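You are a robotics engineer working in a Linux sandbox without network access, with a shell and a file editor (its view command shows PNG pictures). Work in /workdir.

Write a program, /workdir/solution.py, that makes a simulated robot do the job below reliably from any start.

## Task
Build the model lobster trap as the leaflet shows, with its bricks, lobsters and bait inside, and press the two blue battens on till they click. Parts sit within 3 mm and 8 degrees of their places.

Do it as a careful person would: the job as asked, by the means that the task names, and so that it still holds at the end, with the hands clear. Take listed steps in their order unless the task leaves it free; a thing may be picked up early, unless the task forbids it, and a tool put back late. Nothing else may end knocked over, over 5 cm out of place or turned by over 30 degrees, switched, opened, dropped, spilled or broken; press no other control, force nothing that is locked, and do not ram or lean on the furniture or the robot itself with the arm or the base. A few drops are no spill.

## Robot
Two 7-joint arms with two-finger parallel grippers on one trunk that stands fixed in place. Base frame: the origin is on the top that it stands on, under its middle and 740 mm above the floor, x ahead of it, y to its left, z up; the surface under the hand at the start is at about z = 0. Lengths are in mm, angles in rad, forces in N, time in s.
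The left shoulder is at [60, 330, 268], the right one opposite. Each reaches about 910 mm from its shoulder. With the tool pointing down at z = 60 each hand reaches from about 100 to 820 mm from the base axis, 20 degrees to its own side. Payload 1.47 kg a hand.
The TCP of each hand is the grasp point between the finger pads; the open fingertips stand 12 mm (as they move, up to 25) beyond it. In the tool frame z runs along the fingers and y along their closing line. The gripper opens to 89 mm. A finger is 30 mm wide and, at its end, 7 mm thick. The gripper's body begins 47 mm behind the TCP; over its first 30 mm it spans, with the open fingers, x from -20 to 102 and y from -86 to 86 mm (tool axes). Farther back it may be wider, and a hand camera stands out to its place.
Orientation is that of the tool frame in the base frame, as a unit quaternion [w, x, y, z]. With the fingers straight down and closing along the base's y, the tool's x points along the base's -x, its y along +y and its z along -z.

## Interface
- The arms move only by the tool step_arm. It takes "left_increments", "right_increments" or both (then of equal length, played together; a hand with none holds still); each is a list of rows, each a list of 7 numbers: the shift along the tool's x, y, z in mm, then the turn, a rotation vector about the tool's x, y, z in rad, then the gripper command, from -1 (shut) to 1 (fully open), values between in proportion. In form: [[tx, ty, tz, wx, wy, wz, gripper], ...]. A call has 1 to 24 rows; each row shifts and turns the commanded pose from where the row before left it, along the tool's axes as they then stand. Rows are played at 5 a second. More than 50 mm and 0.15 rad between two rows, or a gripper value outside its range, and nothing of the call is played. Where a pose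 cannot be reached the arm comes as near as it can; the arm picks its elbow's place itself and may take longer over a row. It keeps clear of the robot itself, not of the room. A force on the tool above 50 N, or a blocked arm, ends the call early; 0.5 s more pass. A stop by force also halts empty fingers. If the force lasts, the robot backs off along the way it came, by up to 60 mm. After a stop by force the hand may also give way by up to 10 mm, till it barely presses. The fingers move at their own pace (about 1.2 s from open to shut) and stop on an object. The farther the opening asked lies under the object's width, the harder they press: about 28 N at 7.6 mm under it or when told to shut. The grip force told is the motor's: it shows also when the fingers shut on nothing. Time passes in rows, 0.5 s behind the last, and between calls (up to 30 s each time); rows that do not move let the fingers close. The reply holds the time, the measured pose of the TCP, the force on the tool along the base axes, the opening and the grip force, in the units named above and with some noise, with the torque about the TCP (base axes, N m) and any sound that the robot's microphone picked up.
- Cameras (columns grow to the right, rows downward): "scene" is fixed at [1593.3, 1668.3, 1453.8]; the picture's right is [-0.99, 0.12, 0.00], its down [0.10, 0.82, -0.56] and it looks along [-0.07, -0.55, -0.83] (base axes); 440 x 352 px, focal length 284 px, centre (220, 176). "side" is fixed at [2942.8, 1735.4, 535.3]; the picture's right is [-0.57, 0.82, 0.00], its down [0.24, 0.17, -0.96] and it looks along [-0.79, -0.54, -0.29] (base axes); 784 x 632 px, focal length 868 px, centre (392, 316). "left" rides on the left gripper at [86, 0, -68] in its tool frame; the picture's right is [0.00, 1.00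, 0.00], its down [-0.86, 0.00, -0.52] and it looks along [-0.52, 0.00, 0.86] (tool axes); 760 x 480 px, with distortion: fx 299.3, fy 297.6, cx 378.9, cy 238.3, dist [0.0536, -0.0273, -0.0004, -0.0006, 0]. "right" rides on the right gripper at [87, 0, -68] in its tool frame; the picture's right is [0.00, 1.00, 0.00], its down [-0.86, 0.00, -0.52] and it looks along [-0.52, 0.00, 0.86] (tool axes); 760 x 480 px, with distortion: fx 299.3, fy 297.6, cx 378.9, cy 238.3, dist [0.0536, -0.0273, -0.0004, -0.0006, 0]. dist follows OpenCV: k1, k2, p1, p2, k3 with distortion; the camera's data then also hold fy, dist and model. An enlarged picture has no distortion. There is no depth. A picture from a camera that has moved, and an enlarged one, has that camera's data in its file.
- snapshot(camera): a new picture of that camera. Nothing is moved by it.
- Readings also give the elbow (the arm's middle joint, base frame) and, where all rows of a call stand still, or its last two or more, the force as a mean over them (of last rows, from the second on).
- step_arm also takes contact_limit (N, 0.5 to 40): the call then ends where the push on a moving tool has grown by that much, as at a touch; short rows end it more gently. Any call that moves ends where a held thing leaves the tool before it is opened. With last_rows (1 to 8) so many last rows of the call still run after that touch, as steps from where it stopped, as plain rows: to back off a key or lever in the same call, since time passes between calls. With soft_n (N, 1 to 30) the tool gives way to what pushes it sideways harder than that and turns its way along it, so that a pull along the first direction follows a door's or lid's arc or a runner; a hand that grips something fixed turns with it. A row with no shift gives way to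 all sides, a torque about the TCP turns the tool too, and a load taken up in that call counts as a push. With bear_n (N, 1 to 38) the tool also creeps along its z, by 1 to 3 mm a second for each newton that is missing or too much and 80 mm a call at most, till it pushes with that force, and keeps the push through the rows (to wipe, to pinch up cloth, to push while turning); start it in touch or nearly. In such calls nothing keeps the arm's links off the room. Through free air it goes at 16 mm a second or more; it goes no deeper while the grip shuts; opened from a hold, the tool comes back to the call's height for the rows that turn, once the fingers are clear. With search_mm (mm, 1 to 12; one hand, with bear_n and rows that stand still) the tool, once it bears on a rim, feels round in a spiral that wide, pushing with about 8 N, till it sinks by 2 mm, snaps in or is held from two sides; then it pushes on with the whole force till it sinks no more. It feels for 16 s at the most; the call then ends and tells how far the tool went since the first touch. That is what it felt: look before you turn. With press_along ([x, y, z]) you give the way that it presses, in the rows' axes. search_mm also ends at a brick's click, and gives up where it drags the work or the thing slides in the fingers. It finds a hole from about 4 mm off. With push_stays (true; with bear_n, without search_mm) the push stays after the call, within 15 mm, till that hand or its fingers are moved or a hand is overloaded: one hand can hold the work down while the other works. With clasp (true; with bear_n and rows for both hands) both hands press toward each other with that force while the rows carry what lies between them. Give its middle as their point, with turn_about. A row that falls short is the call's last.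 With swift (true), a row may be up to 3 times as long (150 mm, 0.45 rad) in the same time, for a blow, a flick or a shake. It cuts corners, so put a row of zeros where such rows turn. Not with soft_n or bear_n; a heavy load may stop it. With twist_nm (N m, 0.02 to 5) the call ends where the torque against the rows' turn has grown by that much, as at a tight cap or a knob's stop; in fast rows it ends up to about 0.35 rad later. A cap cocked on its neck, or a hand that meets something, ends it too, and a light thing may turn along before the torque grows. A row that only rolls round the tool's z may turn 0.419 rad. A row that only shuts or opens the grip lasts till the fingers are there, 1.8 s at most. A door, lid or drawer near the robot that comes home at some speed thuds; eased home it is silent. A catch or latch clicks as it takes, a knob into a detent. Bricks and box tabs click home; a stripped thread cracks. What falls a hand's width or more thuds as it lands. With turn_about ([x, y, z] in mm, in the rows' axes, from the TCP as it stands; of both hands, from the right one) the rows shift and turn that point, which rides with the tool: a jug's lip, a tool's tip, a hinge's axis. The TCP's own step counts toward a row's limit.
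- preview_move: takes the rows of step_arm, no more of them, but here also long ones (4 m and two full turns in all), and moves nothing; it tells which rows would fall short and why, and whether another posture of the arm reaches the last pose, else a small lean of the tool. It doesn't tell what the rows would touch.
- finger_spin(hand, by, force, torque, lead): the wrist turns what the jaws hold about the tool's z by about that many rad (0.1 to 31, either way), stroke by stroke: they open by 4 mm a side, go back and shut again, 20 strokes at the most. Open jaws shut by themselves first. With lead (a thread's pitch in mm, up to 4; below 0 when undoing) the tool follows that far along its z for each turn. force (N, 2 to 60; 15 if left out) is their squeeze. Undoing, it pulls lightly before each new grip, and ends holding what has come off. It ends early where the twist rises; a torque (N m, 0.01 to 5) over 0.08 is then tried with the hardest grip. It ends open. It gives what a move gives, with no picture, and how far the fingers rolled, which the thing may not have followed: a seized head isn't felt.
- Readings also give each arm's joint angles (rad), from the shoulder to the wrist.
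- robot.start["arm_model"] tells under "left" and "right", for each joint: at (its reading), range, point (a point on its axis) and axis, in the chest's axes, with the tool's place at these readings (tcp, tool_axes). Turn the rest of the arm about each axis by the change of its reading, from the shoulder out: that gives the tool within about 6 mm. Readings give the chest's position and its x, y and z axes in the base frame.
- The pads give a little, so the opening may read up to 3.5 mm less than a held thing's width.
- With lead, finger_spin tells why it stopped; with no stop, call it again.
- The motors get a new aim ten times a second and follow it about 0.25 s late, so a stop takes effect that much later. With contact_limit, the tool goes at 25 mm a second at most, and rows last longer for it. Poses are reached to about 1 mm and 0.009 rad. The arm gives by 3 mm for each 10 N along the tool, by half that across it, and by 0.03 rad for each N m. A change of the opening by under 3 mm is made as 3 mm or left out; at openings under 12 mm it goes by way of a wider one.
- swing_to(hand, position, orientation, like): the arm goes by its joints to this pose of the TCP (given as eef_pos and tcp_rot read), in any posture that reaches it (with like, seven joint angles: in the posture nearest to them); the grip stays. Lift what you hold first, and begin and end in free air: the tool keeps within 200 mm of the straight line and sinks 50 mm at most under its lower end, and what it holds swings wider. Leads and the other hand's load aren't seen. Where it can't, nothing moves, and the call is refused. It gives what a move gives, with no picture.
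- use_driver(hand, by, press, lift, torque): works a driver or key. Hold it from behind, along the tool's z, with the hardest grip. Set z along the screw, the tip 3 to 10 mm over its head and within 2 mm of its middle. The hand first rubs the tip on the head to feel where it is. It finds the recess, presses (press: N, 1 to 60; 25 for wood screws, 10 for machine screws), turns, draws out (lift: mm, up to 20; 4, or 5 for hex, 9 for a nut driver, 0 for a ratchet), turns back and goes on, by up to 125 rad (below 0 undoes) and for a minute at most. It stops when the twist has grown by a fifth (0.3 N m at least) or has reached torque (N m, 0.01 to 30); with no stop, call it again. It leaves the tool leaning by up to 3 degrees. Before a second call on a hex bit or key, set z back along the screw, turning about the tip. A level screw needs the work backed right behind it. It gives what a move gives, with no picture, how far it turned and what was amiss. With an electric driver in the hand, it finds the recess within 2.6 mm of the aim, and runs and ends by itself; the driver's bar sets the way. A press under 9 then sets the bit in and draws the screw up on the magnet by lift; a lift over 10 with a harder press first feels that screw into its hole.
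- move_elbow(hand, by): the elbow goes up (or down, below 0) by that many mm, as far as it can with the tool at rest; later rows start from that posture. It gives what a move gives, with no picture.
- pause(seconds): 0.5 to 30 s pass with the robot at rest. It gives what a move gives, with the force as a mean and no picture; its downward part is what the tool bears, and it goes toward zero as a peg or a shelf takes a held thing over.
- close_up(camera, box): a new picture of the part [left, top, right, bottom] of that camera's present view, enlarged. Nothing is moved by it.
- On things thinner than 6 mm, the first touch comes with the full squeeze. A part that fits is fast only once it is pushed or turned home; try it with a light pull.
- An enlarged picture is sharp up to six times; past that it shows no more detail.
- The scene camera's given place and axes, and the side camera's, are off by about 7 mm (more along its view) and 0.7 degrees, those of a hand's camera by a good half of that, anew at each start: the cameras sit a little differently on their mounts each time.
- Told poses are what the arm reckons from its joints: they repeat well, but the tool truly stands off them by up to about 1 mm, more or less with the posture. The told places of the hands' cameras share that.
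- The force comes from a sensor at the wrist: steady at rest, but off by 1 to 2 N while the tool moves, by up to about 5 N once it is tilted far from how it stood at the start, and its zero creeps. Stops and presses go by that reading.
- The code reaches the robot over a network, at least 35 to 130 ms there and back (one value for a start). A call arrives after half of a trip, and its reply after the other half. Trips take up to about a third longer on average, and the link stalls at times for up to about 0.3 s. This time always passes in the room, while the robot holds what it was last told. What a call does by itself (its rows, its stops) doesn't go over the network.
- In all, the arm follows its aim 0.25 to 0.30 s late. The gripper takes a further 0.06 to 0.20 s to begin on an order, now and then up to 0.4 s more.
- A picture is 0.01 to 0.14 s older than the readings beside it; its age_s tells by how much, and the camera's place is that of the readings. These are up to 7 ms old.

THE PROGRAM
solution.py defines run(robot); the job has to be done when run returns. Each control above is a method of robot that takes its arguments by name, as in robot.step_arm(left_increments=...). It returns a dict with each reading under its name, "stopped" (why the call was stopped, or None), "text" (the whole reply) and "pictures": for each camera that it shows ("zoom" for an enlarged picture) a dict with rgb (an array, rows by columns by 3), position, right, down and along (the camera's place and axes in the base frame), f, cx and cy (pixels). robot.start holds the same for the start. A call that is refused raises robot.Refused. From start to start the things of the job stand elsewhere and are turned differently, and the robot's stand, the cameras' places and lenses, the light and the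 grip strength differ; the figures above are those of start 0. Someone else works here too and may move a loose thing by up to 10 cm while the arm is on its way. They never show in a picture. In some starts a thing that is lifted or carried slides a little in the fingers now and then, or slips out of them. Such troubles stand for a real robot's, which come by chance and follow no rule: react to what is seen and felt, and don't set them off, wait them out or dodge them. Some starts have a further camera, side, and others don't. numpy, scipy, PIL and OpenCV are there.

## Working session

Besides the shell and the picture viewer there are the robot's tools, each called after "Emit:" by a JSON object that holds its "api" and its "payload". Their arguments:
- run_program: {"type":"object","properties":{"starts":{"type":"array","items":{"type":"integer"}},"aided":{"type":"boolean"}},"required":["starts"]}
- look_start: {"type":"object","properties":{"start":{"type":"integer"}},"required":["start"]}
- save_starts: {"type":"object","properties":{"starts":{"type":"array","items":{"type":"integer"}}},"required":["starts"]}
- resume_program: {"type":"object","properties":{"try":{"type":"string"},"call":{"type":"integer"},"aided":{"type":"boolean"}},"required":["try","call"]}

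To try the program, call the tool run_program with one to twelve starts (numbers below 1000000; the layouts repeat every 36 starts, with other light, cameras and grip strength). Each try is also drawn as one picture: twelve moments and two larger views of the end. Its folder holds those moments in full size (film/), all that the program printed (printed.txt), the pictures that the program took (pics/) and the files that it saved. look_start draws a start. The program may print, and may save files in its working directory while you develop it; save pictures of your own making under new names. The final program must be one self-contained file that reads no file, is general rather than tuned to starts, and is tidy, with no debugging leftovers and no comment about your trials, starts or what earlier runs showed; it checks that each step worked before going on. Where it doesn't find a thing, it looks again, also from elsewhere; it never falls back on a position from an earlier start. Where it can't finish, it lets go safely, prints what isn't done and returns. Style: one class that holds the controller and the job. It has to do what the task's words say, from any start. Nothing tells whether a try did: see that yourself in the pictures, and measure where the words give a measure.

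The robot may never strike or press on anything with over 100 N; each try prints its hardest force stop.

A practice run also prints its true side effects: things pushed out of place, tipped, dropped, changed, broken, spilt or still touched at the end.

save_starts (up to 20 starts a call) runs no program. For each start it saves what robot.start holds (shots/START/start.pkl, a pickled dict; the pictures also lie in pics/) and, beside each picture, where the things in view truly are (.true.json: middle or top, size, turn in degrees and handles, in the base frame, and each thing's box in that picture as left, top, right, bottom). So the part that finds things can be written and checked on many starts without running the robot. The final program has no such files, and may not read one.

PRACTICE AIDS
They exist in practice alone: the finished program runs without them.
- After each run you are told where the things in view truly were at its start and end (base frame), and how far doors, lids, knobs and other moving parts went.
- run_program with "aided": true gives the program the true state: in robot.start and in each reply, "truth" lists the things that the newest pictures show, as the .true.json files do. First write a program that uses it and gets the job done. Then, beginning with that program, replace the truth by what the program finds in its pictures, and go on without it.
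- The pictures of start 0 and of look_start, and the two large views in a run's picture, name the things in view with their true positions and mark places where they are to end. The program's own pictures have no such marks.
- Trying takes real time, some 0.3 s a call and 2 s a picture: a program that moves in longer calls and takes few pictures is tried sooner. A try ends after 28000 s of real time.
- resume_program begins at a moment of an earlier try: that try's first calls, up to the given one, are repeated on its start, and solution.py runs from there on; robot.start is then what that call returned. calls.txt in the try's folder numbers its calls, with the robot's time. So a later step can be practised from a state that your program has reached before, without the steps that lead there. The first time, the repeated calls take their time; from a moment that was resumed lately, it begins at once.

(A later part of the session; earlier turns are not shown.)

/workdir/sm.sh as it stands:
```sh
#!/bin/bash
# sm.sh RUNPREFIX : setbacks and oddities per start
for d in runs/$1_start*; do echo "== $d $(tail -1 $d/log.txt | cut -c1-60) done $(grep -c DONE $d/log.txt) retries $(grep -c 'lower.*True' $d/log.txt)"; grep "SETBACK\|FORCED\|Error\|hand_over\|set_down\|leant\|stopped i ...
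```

Emit:
{"api": "run_program", "payload": {"starts": [67,68,69,70,71,75,61,89,57,60,58,74], "aided": true}}

```text
start 67: the program ran to its end; ended at 885 s after 460 calls; force stops 0; side effects: none; picture: runs/024_start67/film.png
truly, at the start (base frame, mm): trap floor middle [503.0, 72.0, 23.0], turned 175.0 degrees; side panel middle [434.0, -206.0, 52.0], turned 82.0 degrees; side panel middle [384.0, -199.0, 52.0], turned 82.0 degrees; top lath middle [628.0, -235.0, 30.0], turned 82.0 degrees; top lath middle [582.0, -228.0, 30.0], turned 82.0 degrees; top lath middle [537.0, -222.0, 30.0], turned 82.0 degrees; top lath middle [491.0, -215.0, 30.0], turned 82.0 degrees; end frame middle [435.0, 265.0, 61.0], turned 90.0 degrees; end frame middle [435.0, 355.0, 61.0], turned 90.0 degrees; net frame middle [435.0, 310.0, 53.0], turned 90.0 degrees; ballast brick middle [719.0, 425.0, 12.0], turned 95.0 degrees; toy lobster middle [635.0, 290.0, 21.0], turned 90.0 degrees; ballast brick middle [560.0, 355.0, 27.0], turned 90.0 degrees; toy lobster middle [635.0, 400.0, 21.0], turned 90.0 degrees; bait bead middle [565.0, 425.0, 32.0], turned 90.0 degrees; model buoy middle [565.0, 475.0, 53.0], turned 90.0 degrees
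truly, at the end (base frame, mm): trap floor middle [503.0, 72.0, 23.0], turned 175.0 degrees; side panel middle [510.0, 151.0, 55.0], turned 175.0 degrees; side panel middle [497.0, -8.0, 55.0], turned 175.0 degrees; top lath middle [504.0, 90.0, 107.0], turned 175.0 degrees; top lath middle [507.0, 126.0, 107.0], turned 175.0 degrees; top lath middle [501.0, 54.0, 107.0], turned 175.0 degrees; top lath middle [498.0, 18.0, 107.0], turned 175.0 degrees; end frame middle [618.0, 63.0, 64.0], turned -5.0 degrees; end frame middle [389.0, 81.0, 64.0], turned -5.0 degrees; net frame middle [503.0, 72.0, 56.0], turned -5.0 degrees; ballast brick middle [556.0, 14.0, 15.0], turned 176.0 degrees; toy lobster middle [450.0, 112.0, 19.0], turned 175.0 degrees; ballast brick middle [564.0, 120.0, 15.0], turned 176.0 degrees; toy lobster middle [445.0, 41.0, 19.0], turned 175.0 degrees; bait bead middle [561.0, 67.0, 20.0], turned -132.0 degrees; model buoy middle [503.0, 72.0, 138.0], turned -30.0 degrees

start 68: the program ran to its end; ended at 973 s after 497 calls; force stops 0; side effects: none; picture: runs/024_start68/film.png
truly, at the start (base frame, mm): trap floor middle [539.0, 61.0, 23.0], turned 84.0 degrees; side panel middle [429.0, -255.0, 52.0], turned 90.0 degrees; side panel middle [379.0, -255.0, 52.0], turned 90.0 degrees; top lath middle [625.0, -255.0, 30.0], turned 90.0 degrees; top lath middle [579.0, -255.0, 30.0], turned 90.0 degrees; top lath middle [533.0, -255.0, 30.0], turned 90.0 degrees; top lath middle [487.0, -255.0, 30.0], turned 90.0 degrees; end frame middle [420.0, 267.0, 61.0], turned 90.0 degrees; end frame middle [420.0, 357.0, 61.0], turned 90.0 degrees; net frame middle [420.0, 312.0, 53.0], turned 90.0 degrees; ballast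 brick middle [686.0, 246.0, 20.0], turned 169.0 degrees; toy lobster middle [620.0, 292.0, 21.0], turned 90.0 degrees; ballast brick middle [564.0, 320.0, 27.0], turned -98.0 degrees; toy lobster middle [620.0, 402.0, 21.0], turned 90.0 degrees; bait bead middle [540.0, 427.0, 32.0], turned -73.0 degrees; model buoy middle [550.0, 477.0, 53.0], turned 90.0 degrees
truly, at the end (base frame, mm): trap floor middle [539.0, 61.0, 23.0], turned 84.0 degrees; side panel middle [619.0, 52.0, 55.0], turned -96.0 degrees; side panel middle [460.0, 70.0, 55.0], turned -96.0 degrees; top lath middle [521.0, 63.0, 107.0], turned 84.0 degrees; top lath middle [557.0, 59.0, 107.0], turned 84.0 degrees; top lath middle [485.0, 67.0, 107.0], turned 84.0 degrees; top lath middle [594.0, 55.0, 107.0], turned 84.0 degrees; end frame middle [527.0, -54.0, 64.0], turned 84.0 degrees; end frame middle [552.0, 176.0, 64.0], turned 84.0 degrees; net frame middle [539.0, 61.0, 56.0], turned 84.0 degrees; ballast brick middle [480.0, 9.0, 15.0], turned -96.0 degrees; toy lobster middle [509.0, 120.0, 19.0], turned 84.0 degrees; ballast brick middle [586.0, -2.0, 15.0], turned -96.0 degrees; toy lobster middle [581.0, 113.0, 19.0], turned 84.0 degrees; bait bead middle [534.0, 4.0, 20.0], turned 90.0 degrees; model buoy middle [539.0, 61.0, 138.0], turned 153.0 degrees

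start 69: the program ran to its end; ended at 796 s after 447 calls; force stops 0; side effects: none; picture: runs/024_start69/film.png
truly, at the start (base frame, mm): trap floor middle [529.0, -46.0, 23.0], turned 74.0 degrees; side panel middle [449.0, -348.0, 52.0], turned 89.0 degrees; side panel middle [399.0, -348.0, 52.0], turned 89.0 degrees; top lath middle [645.0, -351.0, 30.0], turned 89.0 degrees; top lath middle [599.0, -350.0, 30.0], turned 89.0 degrees; top lath middle [553.0, -350.0, 30.0], turned 89.0 degrees; top lath middle [507.0, -349.0, 30.0], turned 89.0 degrees; end frame middle [435.0, 165.0, 61.0], turned 90.0 degrees; end frame middle [435.0, 255.0, 61.0], turned 90.0 degrees; net frame middle [435.0, 210.0, 53.0], turned 90.0 degrees; ballast brick middle [569.0, 149.0, 27.0], turned 143.0 degrees; toy lobster middle [635.0, 190.0, 21.0], turned 90.0 degrees; ballast brick middle [560.0, 255.0, 27.0], turned 90.0 degrees; toy lobster middle [635.0, 300.0, 21.0], turned 90.0 degrees; bait bead middle [543.0, 326.0, 32.0], turned -144.0 degrees; model buoy middle [565.0, 375.0, 53.0], turned 90.0 degrees
truly, at the end (base frame, mm): trap floor middle [530.0, -46.0, 23.0], turned 74.0 degrees; side panel middle [607.0, -68.0, 55.0], turned 75.0 degrees; side panel middle [453.0, -25.0, 55.0], turned 74.0 degrees; top lath middle [478.0, -33.0, 107.0], turned 75.0 degrees; top lath middle [582.0, -61.0, 107.0], turned 75.0 degrees; top lath middle [548.0, -52.0, 107.0], turned 75.0 degrees; top lath middle [513.0, -42.0, 107.0], turned 75.0 degrees; end frame middle [500.0, -158.0, 64.0], turned 75.0 degrees; end frame middle [561.0, 64.0, 64.0], turned 74.0 degrees; net frame middle [530.0, -47.0, 56.0], turned 75.0 degrees; ballast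 brick middle [566.0, -116.0, 15.0], turned -106.0 degrees; toy lobster middle [511.0, 18.0, 19.0], turned 75.0 degrees; ballast brick middle [464.0, -88.0, 15.0], turned 75.0 degrees; toy lobster middle [580.0, -2.0, 19.0], turned 74.0 degrees; bait bead middle [515.0, -102.0, 20.0], turned -103.0 degrees; model buoy middle [531.0, -47.0, 138.0], turned 114.0 degrees

start 70: the program ran to its end; ended at 980 s after 502 calls; force stops 0; side effects: none; picture: runs/024_start70/film.png
truly, at the start (base frame, mm): trap floor middle [573.0, 71.0, 23.0], turned -178.0 degrees; side panel middle [430.0, -207.0, 52.0], turned 89.0 degrees; side panel middle [380.0, -206.0, 52.0], turned 89.0 degrees; top lath middle [626.0, -212.0, 30.0], turned 89.0 degrees; top lath middle [580.0, -210.0, 30.0], turned 89.0 degrees; top lath middle [534.0, -209.0, 30.0], turned 89.0 degrees; top lath middle [488.0, -208.0, 30.0], turned 89.0 degrees; end frame middle [427.0, 267.0, 61.0], turned 87.0 degrees; end frame middle [432.0, 357.0, 61.0], turned 87.0 degrees; net frame middle [429.0, 312.0, 53.0], turned 87.0 degrees; ballast brick middle [624.0, 193.0, 12.0], turned 174.0 degrees; toy lobster middle [628.0, 281.0, 21.0], turned 87.0 degrees; ballast brick middle [556.0, 350.0, 27.0], turned 87.0 degrees; toy lobster middle [634.0, 391.0, 21.0], turned 87.0 degrees; bait bead middle [565.0, 420.0, 32.0], turned 87.0 degrees; model buoy middle [568.0, 470.0, 53.0], turned 87.0 degrees
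truly, at the end (base frame, mm): trap floor middle [574.0, 71.0, 23.0], turned -178.0 degrees; side panel middle [577.0, -9.0, 55.0], turned 2.0 degrees; side panel middle [571.0, 151.0, 55.0], turned -178.0 degrees; top lath middle [575.0, 53.0, 107.0], turned -178.0 degrees; top lath middle [576.0, 17.0, 107.0], turned -178.0 degrees; top lath middle [572.0, 125.0, 107.0], turned 2.0 degrees; top lath middle [573.0, 89.0, 107.0], turned -178.0 degrees; end frame middle [689.0, 75.0, 64.0], turned -178.0 degrees; end frame middle [459.0, 67.0, 64.0], turned 2.0 degrees; net frame middle [574.0, 71.0, 56.0], turned 2.0 degrees; ballast brick middle [632.0, 19.0, 15.0], turned -178.0 degrees; toy lobster middle [519.0, 33.0, 19.0], turned -179.0 degrees; ballast brick middle [629.0, 125.0, 15.0], turned -178.0 degrees; toy lobster middle [517.0, 104.0, 19.0], turned -178.0 degrees; bait bead middle [632.0, 73.0, 20.0], turned 54.0 degrees; model buoy middle [573.0, 71.0, 138.0], turned 88.0 degrees

start 71: the program ran to its end; ended at 1219 s after 584 calls; force stops 0; side effects: none; picture: runs/024_start71/film.png
truly, at the start (base frame, mm): trap floor middle [490.0, -85.0, 23.0], turned 90.0 degrees; side panel middle [431.0, -381.0, 52.0], turned 92.0 degrees; side panel middle [381.0, -382.0, 52.0], turned 92.0 degrees; top lath middle [627.0, -374.0, 30.0], turned 92.0 degrees; top lath middle [581.0, -375.0, 30.0], turned 92.0 degrees; top lath middle [535.0, -377.0, 30.0], turned 92.0 degrees; top lath middle [489.0, -379.0, 30.0], turned 92.0 degrees; end frame middle [435.0, 115.0, 61.0], turned 90.0 degrees; end frame middle [435.0, 205.0, 61.0], turned 90.0 degrees; net frame middle [435.0, 160.0, 53.0], turned 90.0 degrees;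 ballast brick middle [569.0, 116.0, 27.0], turned -144.0 degrees; toy lobster middle [635.0, 140.0, 21.0], turned 90.0 degrees; ballast brick middle [560.0, 224.0, 27.0], turned 10.0 degrees; toy lobster middle [635.0, 250.0, 21.0], turned 90.0 degrees; bait bead middle [573.0, 183.0, 32.0], turned -91.0 degrees; model buoy middle [575.0, 429.0, 15.0], turned -2.0 degrees
truly, at the end (base frame, mm): trap floor middle [490.0, -85.0, 23.0], turned 90.0 degrees; side panel middle [570.0, -85.0, 55.0], turned 90.0 degrees; side panel middle [410.0, -85.0, 55.0], turned -90.0 degrees; top lath middle [544.0, -85.0, 107.0], turned 90.0 degrees; top lath middle [472.0, -85.0, 107.0], turned 90.0 degrees; top lath middle [437.0, -85.0, 107.0], turned 90.0 degrees; top lath middle [509.0, -85.0, 107.0], turned 90.0 degrees; end frame middle [490.0, -201.0, 64.0], turned 90.0 degrees; end frame middle [490.0, 29.0, 64.0], turned -90.0 degrees; net frame middle [490.0, -86.0, 56.0], turned -90.0 degrees; ballast brick middle [543.0, -143.0, 15.0], turned 90.0 degrees; toy lobster middle [526.0, -29.0, 19.0], turned 91.0 degrees; ballast brick middle [437.0, -144.0, 15.0], turned -90.0 degrees; toy lobster middle [454.0, -30.0, 19.0], turned 89.0 degrees; bait bead middle [490.0, -144.0, 20.0], turned 54.0 degrees; model buoy middle [491.0, -86.0, 138.0], turned -153.0 degrees

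start 75: the program ran to its end; ended at 1098 s after 527 calls; force stops 0; side effects: none; picture: runs/024_start75/film.png
truly, at the start (base frame, mm): trap floor middle [441.0, -24.0, 23.0], turned 143.0 degrees; side panel middle [620.0, -270.0, 52.0], turned 132.0 degrees; side panel middle [583.0, -304.0, 52.0], turned 132.0 degrees; top lath middle [765.0, -139.0, 30.0], turned 132.0 degrees; top lath middle [731.0, -170.0, 30.0], turned 132.0 degrees; top lath middle [697.0, -201.0, 30.0], turned 132.0 degrees; top lath middle [663.0, -232.0, 30.0], turned 132.0 degrees; end frame middle [262.0, 71.0, 61.0], turned 135.0 degrees; end frame middle [198.0, 134.0, 61.0], turned 135.0 degrees; net frame middle [230.0, 102.0, 53.0], turned 135.0 degrees; ballast brick middle [413.0, 315.0, 12.0], turned -46.0 degrees; toy lobster middle [385.0, 230.0, 21.0], turned 135.0 degrees; ballast brick middle [286.0, 223.0, 27.0], turned 135.0 degrees; toy lobster middle [307.0, 308.0, 21.0], turned 135.0 degrees; bait bead middle [240.0, 276.0, 32.0], turned 135.0 degrees; model buoy middle [205.0, 311.0, 53.0], turned 135.0 degrees
truly, at the end (base frame, mm): trap floor middle [441.0, -25.0, 23.0], turned 143.0 degrees; side panel middle [393.0, -89.0, 55.0], turned -37.0 degrees; side panel middle [490.0, 38.0, 55.0], turned 143.0 degrees; top lath middle [409.0, -68.0, 107.0], turned 143.0 degrees; top lath middle [431.0, -40.0, 107.0], turned 143.0 degrees; top lath middle [453.0, -11.0, 107.0], turned 143.0 degrees; top lath middle [474.0, 18.0, 107.0], turned -37.0 degrees; end frame middle [533.0, -94.0, 64.0], turned 143.0 degrees; end frame middle [350.0, 44.0, 64.0], turned 143.0 degrees; net frame middle [441.0, -25.0, 56.0], turned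 143.0 degrees; ballast brick middle [456.0, -102.0, 15.0], turned -37.0 degrees; toy lobster middle [419.0, 37.0, 19.0], turned 143.0 degrees; ballast brick middle [519.0, -18.0, 15.0], turned -37.0 degrees; toy lobster middle [375.0, -21.0, 19.0], turned 143.0 degrees; bait bead middle [487.0, -61.0, 20.0], turned -59.0 degrees; model buoy middle [442.0, -25.0, 138.0], turned -147.0 degrees

start 61: the program ran to its end; ended at 1092 s after 386 calls; force stops 0; side effects: none; picture: runs/024_start61/film.png
truly, at the start (base frame, mm): trap floor middle [524.0, 16.0, 23.0], turned 85.0 degrees; side panel middle [430.0, -275.0, 52.0], turned 88.0 degrees; side panel middle [380.0, -274.0, 52.0], turned 88.0 degrees; top lath middle [626.0, -281.0, 30.0], turned 88.0 degrees; top lath middle [580.0, -280.0, 30.0], turned 88.0 degrees; top lath middle [534.0, -278.0, 30.0], turned 88.0 degrees; top lath middle [488.0, -277.0, 30.0], turned 88.0 degrees; end frame middle [435.0, 215.0, 61.0], turned 90.0 degrees; end frame middle [435.0, 305.0, 61.0], turned 90.0 degrees; net frame middle [435.0, 260.0, 53.0], turned 90.0 degrees; ballast brick middle [712.0, 311.0, 12.0], turned -77.0 degrees; toy lobster middle [635.0, 240.0, 21.0], turned 90.0 degrees; ballast brick middle [547.0, 290.0, 27.0], turned 75.0 degrees; toy lobster middle [635.0, 350.0, 21.0], turned 90.0 degrees; bait bead middle [583.0, 228.0, 32.0], turned 92.0 degrees; model buoy middle [558.0, 508.0, 15.0], turned 3.0 degrees
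truly, at the end (base frame, mm): trap floor middle [524.0, 16.0, 23.0], turned 85.0 degrees; side panel middle [430.0, -275.0, 52.0], turned 88.0 degrees; side panel middle [380.0, -274.0, 52.0], turned 88.0 degrees; top lath middle [626.0, -281.0, 30.0], turned 88.0 degrees; top lath middle [580.0, -280.0, 30.0], turned 88.0 degrees; top lath middle [534.0, -278.0, 30.0], turned 88.0 degrees; top lath middle [488.0, -277.0, 30.0], turned 88.0 degrees; end frame middle [435.0, 215.0, 61.0], turned 90.0 degrees; end frame middle [435.0, 305.0, 61.0], turned 90.0 degrees; net frame middle [435.0, 260.0, 53.0], turned 90.0 degrees; ballast brick middle [465.0, -36.0, 15.0], turned -96.0 degrees; toy lobster middle [494.0, 75.0, 19.0], turned 85.0 degrees; ballast brick middle [571.0, -47.0, 15.0], turned 84.0 degrees; toy lobster middle [565.0, 68.0, 19.0], turned 85.0 degrees; bait bead middle [518.0, -42.0, 20.0], turned -118.0 degrees; model buoy middle [558.0, 508.0, 15.0], turned 3.0 degrees
Stopped because a side panel isn't to be found. Not fitted: side panel, side panel, end frame, end frame, net frame, lath, lath, lath, lath, buoy, batten, batten.

start 89: the program ran to its end; ended at 966 s after 483 calls; force stops 0; side effects: none; picture: runs/024_start89/film.png
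truly, at the start (base frame, mm): trap floor middle [530.0, 76.0, 23.0], turned 90.0 degrees; side panel middle [431.0, -219.0, 52.0], turned 91.0 degrees; side panel middle [381.0, -220.0, 52.0], turned 91.0 degrees; top lath middle [627.0, -216.0, 30.0], turned 91.0 degrees; top lath middle [581.0, -217.0, 30.0], turned 91.0 degrees; top lath middle [535.0, -218.0, 30.0], turned 91.0 degrees; top lath middle [489.0, -218.0, 30.0], turned 91.0 degrees; end frame middle [428.0, 265.0, 61.0], turned 94.0 degrees; end frame middle [422.0, 355.0, 61.0], turned 94.0 degrees; net frame middle [425.0, 310.0, 53.0], turned 94.0 degrees; ballast brick middle [468.0, 535.0, 12.0], turned -174.0 degrees; toy lobster middle [626.0, 303.0, 21.0], turned 94.0 degrees; ballast brick middle [553.0, 327.0, 27.0], turned -7.0 degrees; toy lobster middle [618.0, 413.0, 21.0], turned 94.0 degrees; bait bead middle [547.0, 433.0, 32.0], turned 94.0 degrees; model buoy middle [544.0, 483.0, 53.0], turned 94.0 degrees
truly, at the end (base frame, mm): trap floor middle [531.0, 75.0, 23.0], turned 90.0 degrees; side panel middle [611.0, 76.0, 55.0], turned -90.0 degrees; side panel middle [451.0, 76.0, 55.0], turned 90.0 degrees; top lath middle [585.0, 76.0, 107.0], turned 90.0 degrees; top lath middle [513.0, 75.0, 107.0], turned 90.0 degrees; top lath middle [549.0, 76.0, 107.0], turned 90.0 degrees; top lath middle [477.0, 75.0, 107.0], turned 90.0 degrees; end frame middle [531.0, -40.0, 64.0], turned 90.0 degrees; end frame middle [531.0, 190.0, 64.0], turned 90.0 degrees; net frame middle [531.0, 75.0, 56.0], turned 90.0 degrees; ballast brick middle [478.0, 17.0, 15.0], turned -90.0 degrees; toy lobster middle [567.0, 131.0, 19.0], turned 90.0 degrees; ballast brick middle [584.0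, 18.0, 15.0], turned 90.0 degrees; toy lobster middle [495.0, 131.0, 19.0], turned 90.0 degrees; bait bead middle [531.0, 18.0, 20.0], turned -68.0 degrees; model buoy middle [530.0, 75.0, 138.0], turned 173.0 degrees

start 57: the program ran to its end; ended at 952 s after 493 calls; force stops 0; side effects: none; picture: runs/024_start57/film.png
truly, at the start (base frame, mm): trap floor middle [550.0, -111.0, 23.0], turned -168.0 degrees; side panel middle [439.0, -421.0, 52.0], turned 91.0 degrees; side panel middle [389.0, -422.0, 52.0], turned 91.0 degrees; top lath middle [635.0, -418.0, 30.0], turned 91.0 degrees; top lath middle [589.0, -418.0, 30.0], turned 91.0 degrees; top lath middle [543.0, -419.0, 30.0], turned 91.0 degrees; top lath middle [497.0, -420.0, 30.0], turned 91.0 degrees; end frame middle [435.0, 65.0, 61.0], turned 90.0 degrees; end frame middle [435.0, 155.0, 61.0], turned 90.0 degrees; net frame middle [435.0, 110.0, 53.0], turned 90.0 degrees; ballast brick middle [560.0, 70.0, 27.0], turned 90.0 degrees; toy lobster middle [635.0, 90.0, 21.0], turned 90.0 degrees; ballast brick middle [559.0, 175.0, 27.0], turned -99.0 degrees; toy lobster middle [635.0, 200.0, 21.0], turned 90.0 degrees; bait bead middle [576.0, 236.0, 32.0], turned 114.0 degrees; model buoy middle [623.0, 279.0, 33.0], turned -135.0 degrees
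truly, at the end (base frame, mm): trap floor middle [551.0, -112.0, 23.0], turned -168.0 degrees; side panel middle [534.0, -33.0, 55.0], turned 12.0 degrees; side panel middle [568.0, -190.0, 55.0], turned -168.0 degrees; top lath middle [547.0, -94.0, 107.0], turned 12.0 degrees; top lath middle [563.0, -164.0, 107.0], turned 13.0 degrees; top lath middle [555.0, -129.0, 107.0], turned 13.0 degrees; top lath middle [539.0, -59.0, 107.0], turned 13.0 degrees; end frame middle [439.0, -136.0, 64.0], turned 12.0 degrees; end frame middle [663.0, -87.0, 64.0], turned -168.0 degrees; net frame middle [550.0, -112.0, 56.0], turned 12.0 degrees; ballast brick middle [618.0, -151.0, 15.0], turned -167.0 degrees; toy lobster middle [504.0, -159.0, 19.0], turned -168.0 degrees; ballast brick middle [596.0, -48.0, 15.0], turned 12.0 degrees; toy lobster middle [489.0, -89.0, 19.0], turned -168.0 degrees; bait bead middle [607.0, -99.0, 20.0], turned -11.0 degrees; model buoy middle [550.0, -112.0, 138.0], turned -177.0 degrees

start 60: the program ran to its end; ended at 853 s after 450 calls; force stops 0; side effects: none; picture: runs/024_start60/film.png
truly, at the start (base frame, mm): trap floor middle [499.0, -47.0, 23.0], turned 92.0 degrees; side panel middle [435.0, -337.0, 52.0], turned 84.0 degrees; side panel middle [385.0, -332.0, 52.0], turned 84.0 degrees; top lath middle [630.0, -357.0, 30.0], turned 84.0 degrees; top lath middle [584.0, -353.0, 30.0], turned 84.0 degrees; top lath middle [538.0, -348.0, 30.0], turned 84.0 degrees; top lath middle [493.0, -343.0, 30.0], turned 84.0 degrees; end frame middle [433.0, 164.0, 61.0], turned 93.0 degrees; end frame middle [427.0, 254.0, 61.0], turned 93.0 degrees; net frame middle [430.0, 209.0, 53.0], turned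 93.0 degrees; ballast brick middle [566.0, 170.0, 27.0], turned 115.0 degrees; toy lobster middle [631.0, 201.0, 21.0], turned 93.0 degrees; ballast brick middle [552.0, 261.0, 27.0], turned 93.0 degrees; toy lobster middle [625.0, 311.0, 21.0], turned 93.0 degrees; bait bead middle [553.0, 331.0, 32.0], turned 93.0 degrees; model buoy middle [550.0, 381.0, 53.0], turned 93.0 degrees
truly, at the end (base frame, mm): trap floor middle [499.0, -47.0, 23.0], turned 92.0 degrees; side panel middle [579.0, -45.0, 55.0], turned 92.0 degrees; side panel middle [420.0, -49.0, 55.0], turned -88.0 degrees; top lath middle [518.0, -47.0, 107.0], turned 92.0 degrees; top lath middle [554.0, -46.0, 107.0], turned 92.0 degrees; top lath middle [482.0, -48.0, 107.0], turned 92.0 degrees; top lath middle [446.0, -49.0, 107.0], turned 92.0 degrees; end frame middle [496.0, 68.0, 64.0], turned 92.0 degrees; end frame middle [503.0, -163.0, 64.0], turned -88.0 degrees; net frame middle [500.0, -48.0, 56.0], turned -88.0 degrees; ballast brick middle [555.0, -103.0, 15.0], turned -88.0 degrees; toy lobster middle [462.0, 7.0, 19.0], turned 92.0 degrees; ballast brick middle [449.0, -107.0, 15.0], turned 92.0 degrees; toy lobster middle [534.0, 9.0, 19.0], turned 92.0 degrees; bait bead middle [501.0, -105.0, 20.0], turned -118.0 degrees; model buoy middle [500.0, -48.0, 138.0], turned 133.0 degrees

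start 58: the program ran to its end; ended at 1381 s after 671 calls; force stops 0; side effects: none; picture: runs/024_start58/film.png
truly, at the start (base frame, mm): trap floor middle [519.0, 51.0, 23.0], turned 90.0 degrees; side panel middle [431.0, -256.0, 52.0], turned 93.0 degrees; side panel middle [381.0, -259.0, 52.0], turned 93.0 degrees; top lath middle [627.0, -246.0, 30.0], turned 93.0 degrees; top lath middle [581.0, -248.0, 30.0], turned 93.0 degrees; top lath middle [535.0, -251.0, 30.0], turned 93.0 degrees; top lath middle [489.0, -253.0, 30.0], turned 93.0 degrees; end frame middle [425.0, 266.0, 61.0], turned 94.0 degrees; end frame middle [418.0, 356.0, 61.0], turned 94.0 degrees; net frame middle [422.0, 311.0, 53.0], turned 94.0 degrees; ballast brick middle [692.0, 298.0, 14.0], turned 102.0 degrees; toy lobster middle [623.0, 306.0, 21.0], turned 94.0 degrees; ballast brick middle [543.0, 365.0, 27.0], turned 94.0 degrees; toy lobster middle [614.0, 416.0, 21.0], turned 94.0 degrees; bait bead middle [543.0, 435.0, 32.0], turned 94.0 degrees; model buoy middle [539.0, 485.0, 53.0], turned 94.0 degrees
truly, at the end (base frame, mm): trap floor middle [548.0, 71.0, 23.0], turned 92.0 degrees; side panel middle [628.0, 74.0, 55.0], turned -88.0 degrees; side panel middle [468.0, 69.0, 55.0], turned 92.0 degrees; top lath middle [495.0, 70.0, 107.0], turned 92.0 degrees; top lath middle [530.0, 70.0, 107.0], turned 91.0 degrees; top lath middle [566.0, 72.0, 107.0], turned 92.0 degrees; top lath middle [602.0, 73.0, 107.0], turned -88.0 degrees; end frame middle [551.0, -44.0, 64.0], turned -88.0 degrees; end frame middle [545.0, 186.0, 64.0], turned 92.0 degrees; net frame middle [548.0, 71.0, 56.0], turned 92.0 degrees; ballast brick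 middle [496.0, 12.0, 15.0], turned 91.0 degrees; toy lobster middle [583.0, 129.0, 19.0], turned 92.0 degrees; ballast brick middle [602.0, 16.0, 15.0], turned 92.0 degrees; toy lobster middle [511.0, 127.0, 19.0], turned 92.0 degrees; bait bead middle [549.0, 14.0, 20.0], turned 114.0 degrees; model buoy middle [548.0, 71.0, 138.0], turned 37.0 degrees

start 74: the program ran to its end; ended at 979 s after 510 calls; force stops 0; side effects: none; picture: runs/024_start74/film.png
truly, at the start (base frame, mm): trap floor middle [477.0, -39.0, 23.0], turned 91.0 degrees; side panel middle [434.0, -352.0, 52.0], turned 90.0 degrees; side panel middle [384.0, -352.0, 52.0], turned 90.0 degrees; top lath middle [630.0, -353.0, 30.0], turned 90.0 degrees; top lath middle [584.0, -353.0, 30.0], turned 90.0 degrees; top lath middle [538.0, -352.0, 30.0], turned 90.0 degrees; top lath middle [492.0, -352.0, 30.0], turned 90.0 degrees; end frame middle [431.0, 168.0, 61.0], turned 87.0 degrees; end frame middle [436.0, 258.0, 61.0], turned 87.0 degrees; net frame middle [433.0, 213.0, 53.0], turned 87.0 degrees; ballast brick middle [708.0, 317.0, 9.0], turned 94.0 degrees; toy lobster middle [632.0, 182.0, 21.0], turned 87.0 degrees; ballast brick middle [543.0, 170.0, 27.0], turned 157.0 degrees; toy lobster middle [638.0, 292.0, 21.0], turned 87.0 degrees; bait bead middle [557.0, 331.0, 32.0], turned -96.0 degrees; model buoy middle [573.0, 370.0, 53.0], turned 87.0 degrees
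truly, at the end (base frame, mm): trap floor middle [478.0, -39.0, 23.0], turned 91.0 degrees; side panel middle [558.0, -38.0, 55.0], turned 91.0 degrees; side panel middle [398.0, -40.0, 55.0], turned -89.0 degrees; top lath middle [460.0, -39.0, 107.0], turned 91.0 degrees; top lath middle [497.0, -39.0, 107.0], turned -89.0 degrees; top lath middle [532.0, -39.0, 107.0], turned -89.0 degrees; top lath middle [425.0, -40.0, 107.0], turned 91.0 degrees; end frame middle [480.0, -154.0, 64.0], turned -89.0 degrees; end frame middle [477.0, 75.0, 64.0], turned 91.0 degrees; net frame middle [478.0, -39.0, 56.0], turned -89.0 degrees; ballast brick middle [425.0, -98.0, 15.0], turned 90.0 degrees; toy lobster middle [441.0, 16.0, 19.0], turned 91.0 degrees; ballast brick middle [532.0, -96.0, 15.0], turned 91.0 degrees; toy lobster middle [513.0, 17.0, 19.0], turned 91.0 degrees; bait bead middle [479.0, -97.0, 20.0], turned -57.0 degrees; model buoy middle [478.0, -39.0, 138.0], turned 123.0 degrees
```

```bash
cd /workdir && ls runs | tail -15 && ./sm.sh 024 200 12 | head -150
```

```text
023_start39
023_start53
023_start59
024_start57
024_start58
024_start60
024_start61
024_start67
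024_start68
024_start69
024_start70
024_start71
024_start74
024_start75
024_start89
== runs/024_start57 493 952 97 2133  END rss 312 done 17 retries 0
129 314 56 702 SETBACK the hand was stopped while it rose
130 315 56 704 SETBACK the brick slipped out of the fingers
388 764 88 1655 set_down [452.5 382.5 15. ]
== runs/024_start58 671 1381 119 3017  END rss 324 done 17 retries 7
176 387 60 1046 SETBACK the brick doesn't go into its seat
215 480 62 1345 SETBACK the brick doesn't go into its seat
223 501 63 1384 > step l 10 [705.1 299.2 173.4] e [0.4 0.1 1.1] F [0.7 0. 0.8] g 56.3 q3 -0.02 q7 0.23 L-4 the left upper arm leant on something, up to 7 N
224 505 63 1392 > step r 18 [545.5 -32.2 256.6] e [0.4 0.2 0.8] F [ 0.5 -0.2 -0.7] g 88.7 q3 0.73 q7 2.22 L74 the left upper arm leant on something, up to 9 N
225 506 63 1395 > move r 0 19.520242933946975 [545.7 -31.4 257.3] e [-0.2 -0.1 -0. ] F [ 0.3 -0.1 0. ] g 88.7 q3 0.57 q7 2.18 L72 the left upper arm leant on something, up to 11 N
227 511 63 1405 > step r 18 [617.4 93.4 257. ] e [-0.3 -0.3 0.3] F [0.5 0.1 0. ] g 88.7 q3 0.73 q7 0.53 L57 the left upper arm leant on something, up to 6 N
228 512 63 1407 > move r 0 24.630735223398858 [617.9 93.4 257.7] e [ 0.3 -0.2 -0.4] F [-0.4 0.6 -0.4] g 88.7 q3 0.48 q7 0.46 L55 the left upper arm leant on something, up to 5 N
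230 517 63 1417 > step r 23 [441.4 93.2 256.9] e [-0.5 0.2 0.3] F [0.8 0. 0. ] g 88.7 q3 1.04 q7 -1.73 L73 the left upper arm leant on something, up to 12 N
231 519 63 1419 > move r 0 34.54860455552199 [441.5 93.1 256.7] e [-0.6 0.1 0.5] F [ 0.8 -0.4 -0.1] g 88.7 q3 0.62 q7 -1.89 L71 the left upper arm leant on something, up to 9 N
233 524 64 1430 > step r 20 [ 379.6 -519.8 379.8] e [ 0.2 -0.4 0.2] F [ 0.5 0.2 -0.1] g 88.7 q3 -0.11 q7 -2.08 L86 the left upper arm leant on something, up to 11 N
259 587 65 1670 SETBACK the brick doesn't go into its seat
261 592 65 1678 set_down [687.21 295.68 19.53]
== runs/024_start60 450 853 92 1954  END rss 317 done 17 retries 0
== runs/024_start61 386 1092 418 2067  END rss 562 done 5 retries 0
132 302 60 580 set_down [437.5 535. 25.72]
382 1073 418 2050 SETBACK a side panel isn't to be found
== runs/024_start67 460 885 101 2025  END rss 317 done 17 retries 0
142 335 66 786 set_down [407.5 582.5 25.72]
== runs/024_start68 497 973 103 2131  END rss 509 done 17 retries 0
76 207 51 465 SETBACK the lobster slipped out of the fingers
293 615 77 1338 SETBACK the lath slipped out of the fingers
359 740 89 1563 SETBACK the lath slipped out of the fingers
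== runs/024_start69 447 796 96 1906  END rss 310 done 17 retries 0
== runs/024_start70 502 980 103 2154  END rss 318 done 17 retries 1
151 347 64 800 set_down [405. 587.5 25.72]
218 484 70 1065 SETBACK the side panel slipped out of the fingers
405 810 93 1752 > step l 16 [568.9 333.3 191.3] e [-135.1 224.9 -0.6] F [ 0.5 -0.6 0.3] g 0.0 q3 0.10 q7 -1.65 L62 heard: thud | stopped in row 6 (left hand): the held thing left the tool; the command
405 810 93 1752 SETBACK the buoy slipped out of the fingers
== runs/024_start71 584 1219 135 2517  END rss 517 done 17 retries 0
142 333 59 777 SETBACK the brick slipped out of the fingers
158 371 62 843 > step l 12 [559.3 223.8 172.7] e [-0.5 0.6 -0. ] F [ 0.2 -0.2 -0.5] g 0.0 q3 -0.22 q7 0.49 L101 heard: thud | stopped in row 12 (left hand): the held thing left the tool; the commanded
158 371 62 843 SETBACK the brick slipped out of the fingers
289 626 77 1354 > step l 24 [449.7 89.8 241.5] e [ 40.3 175.9 -0.5] F [ 0.4 -0.1 -0.1] g 0.0 q3 0.07 q7 -0.33 L115 heard: thud | stopped in row 9 (left hand): the held thing left the tool; the command
289 626 77 1354 SETBACK the net frame slipped out of the fingers
303 663 86 1416 SETBACK the fingers don't get round the net frame
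318 703 92 1473 SETBACK the fingers don't get round the net frame
333 742 96 1534 SETBACK the fingers don't get round the net frame
348 782 101 1599 SETBACK the fingers don't get round the net frame
363 823 107 1665 SETBACK the fingers don't get round the net frame
383 873 112 1752 hand_over 
== runs/024_start74 510 979 110 2170  END rss 547 done 17 retries 1
310 644 88 1371 SETBACK the lath slipped out of the fingers
== runs/024_start75 527 1098 121 2327  END rss 312 done 17 retries 0
153 370 63 818 set_down [505. 137.5 -0.28]
380 807 106 1726 set_down [ 490. -305. 7.72]
421 898 111 1918 SETBACK there is no free way for the arm
== runs/024_start89 483 966 100 2161  END rss 344 done 17 retries 0
159 385 64 848 set_down [345. 585. -0.28]
```

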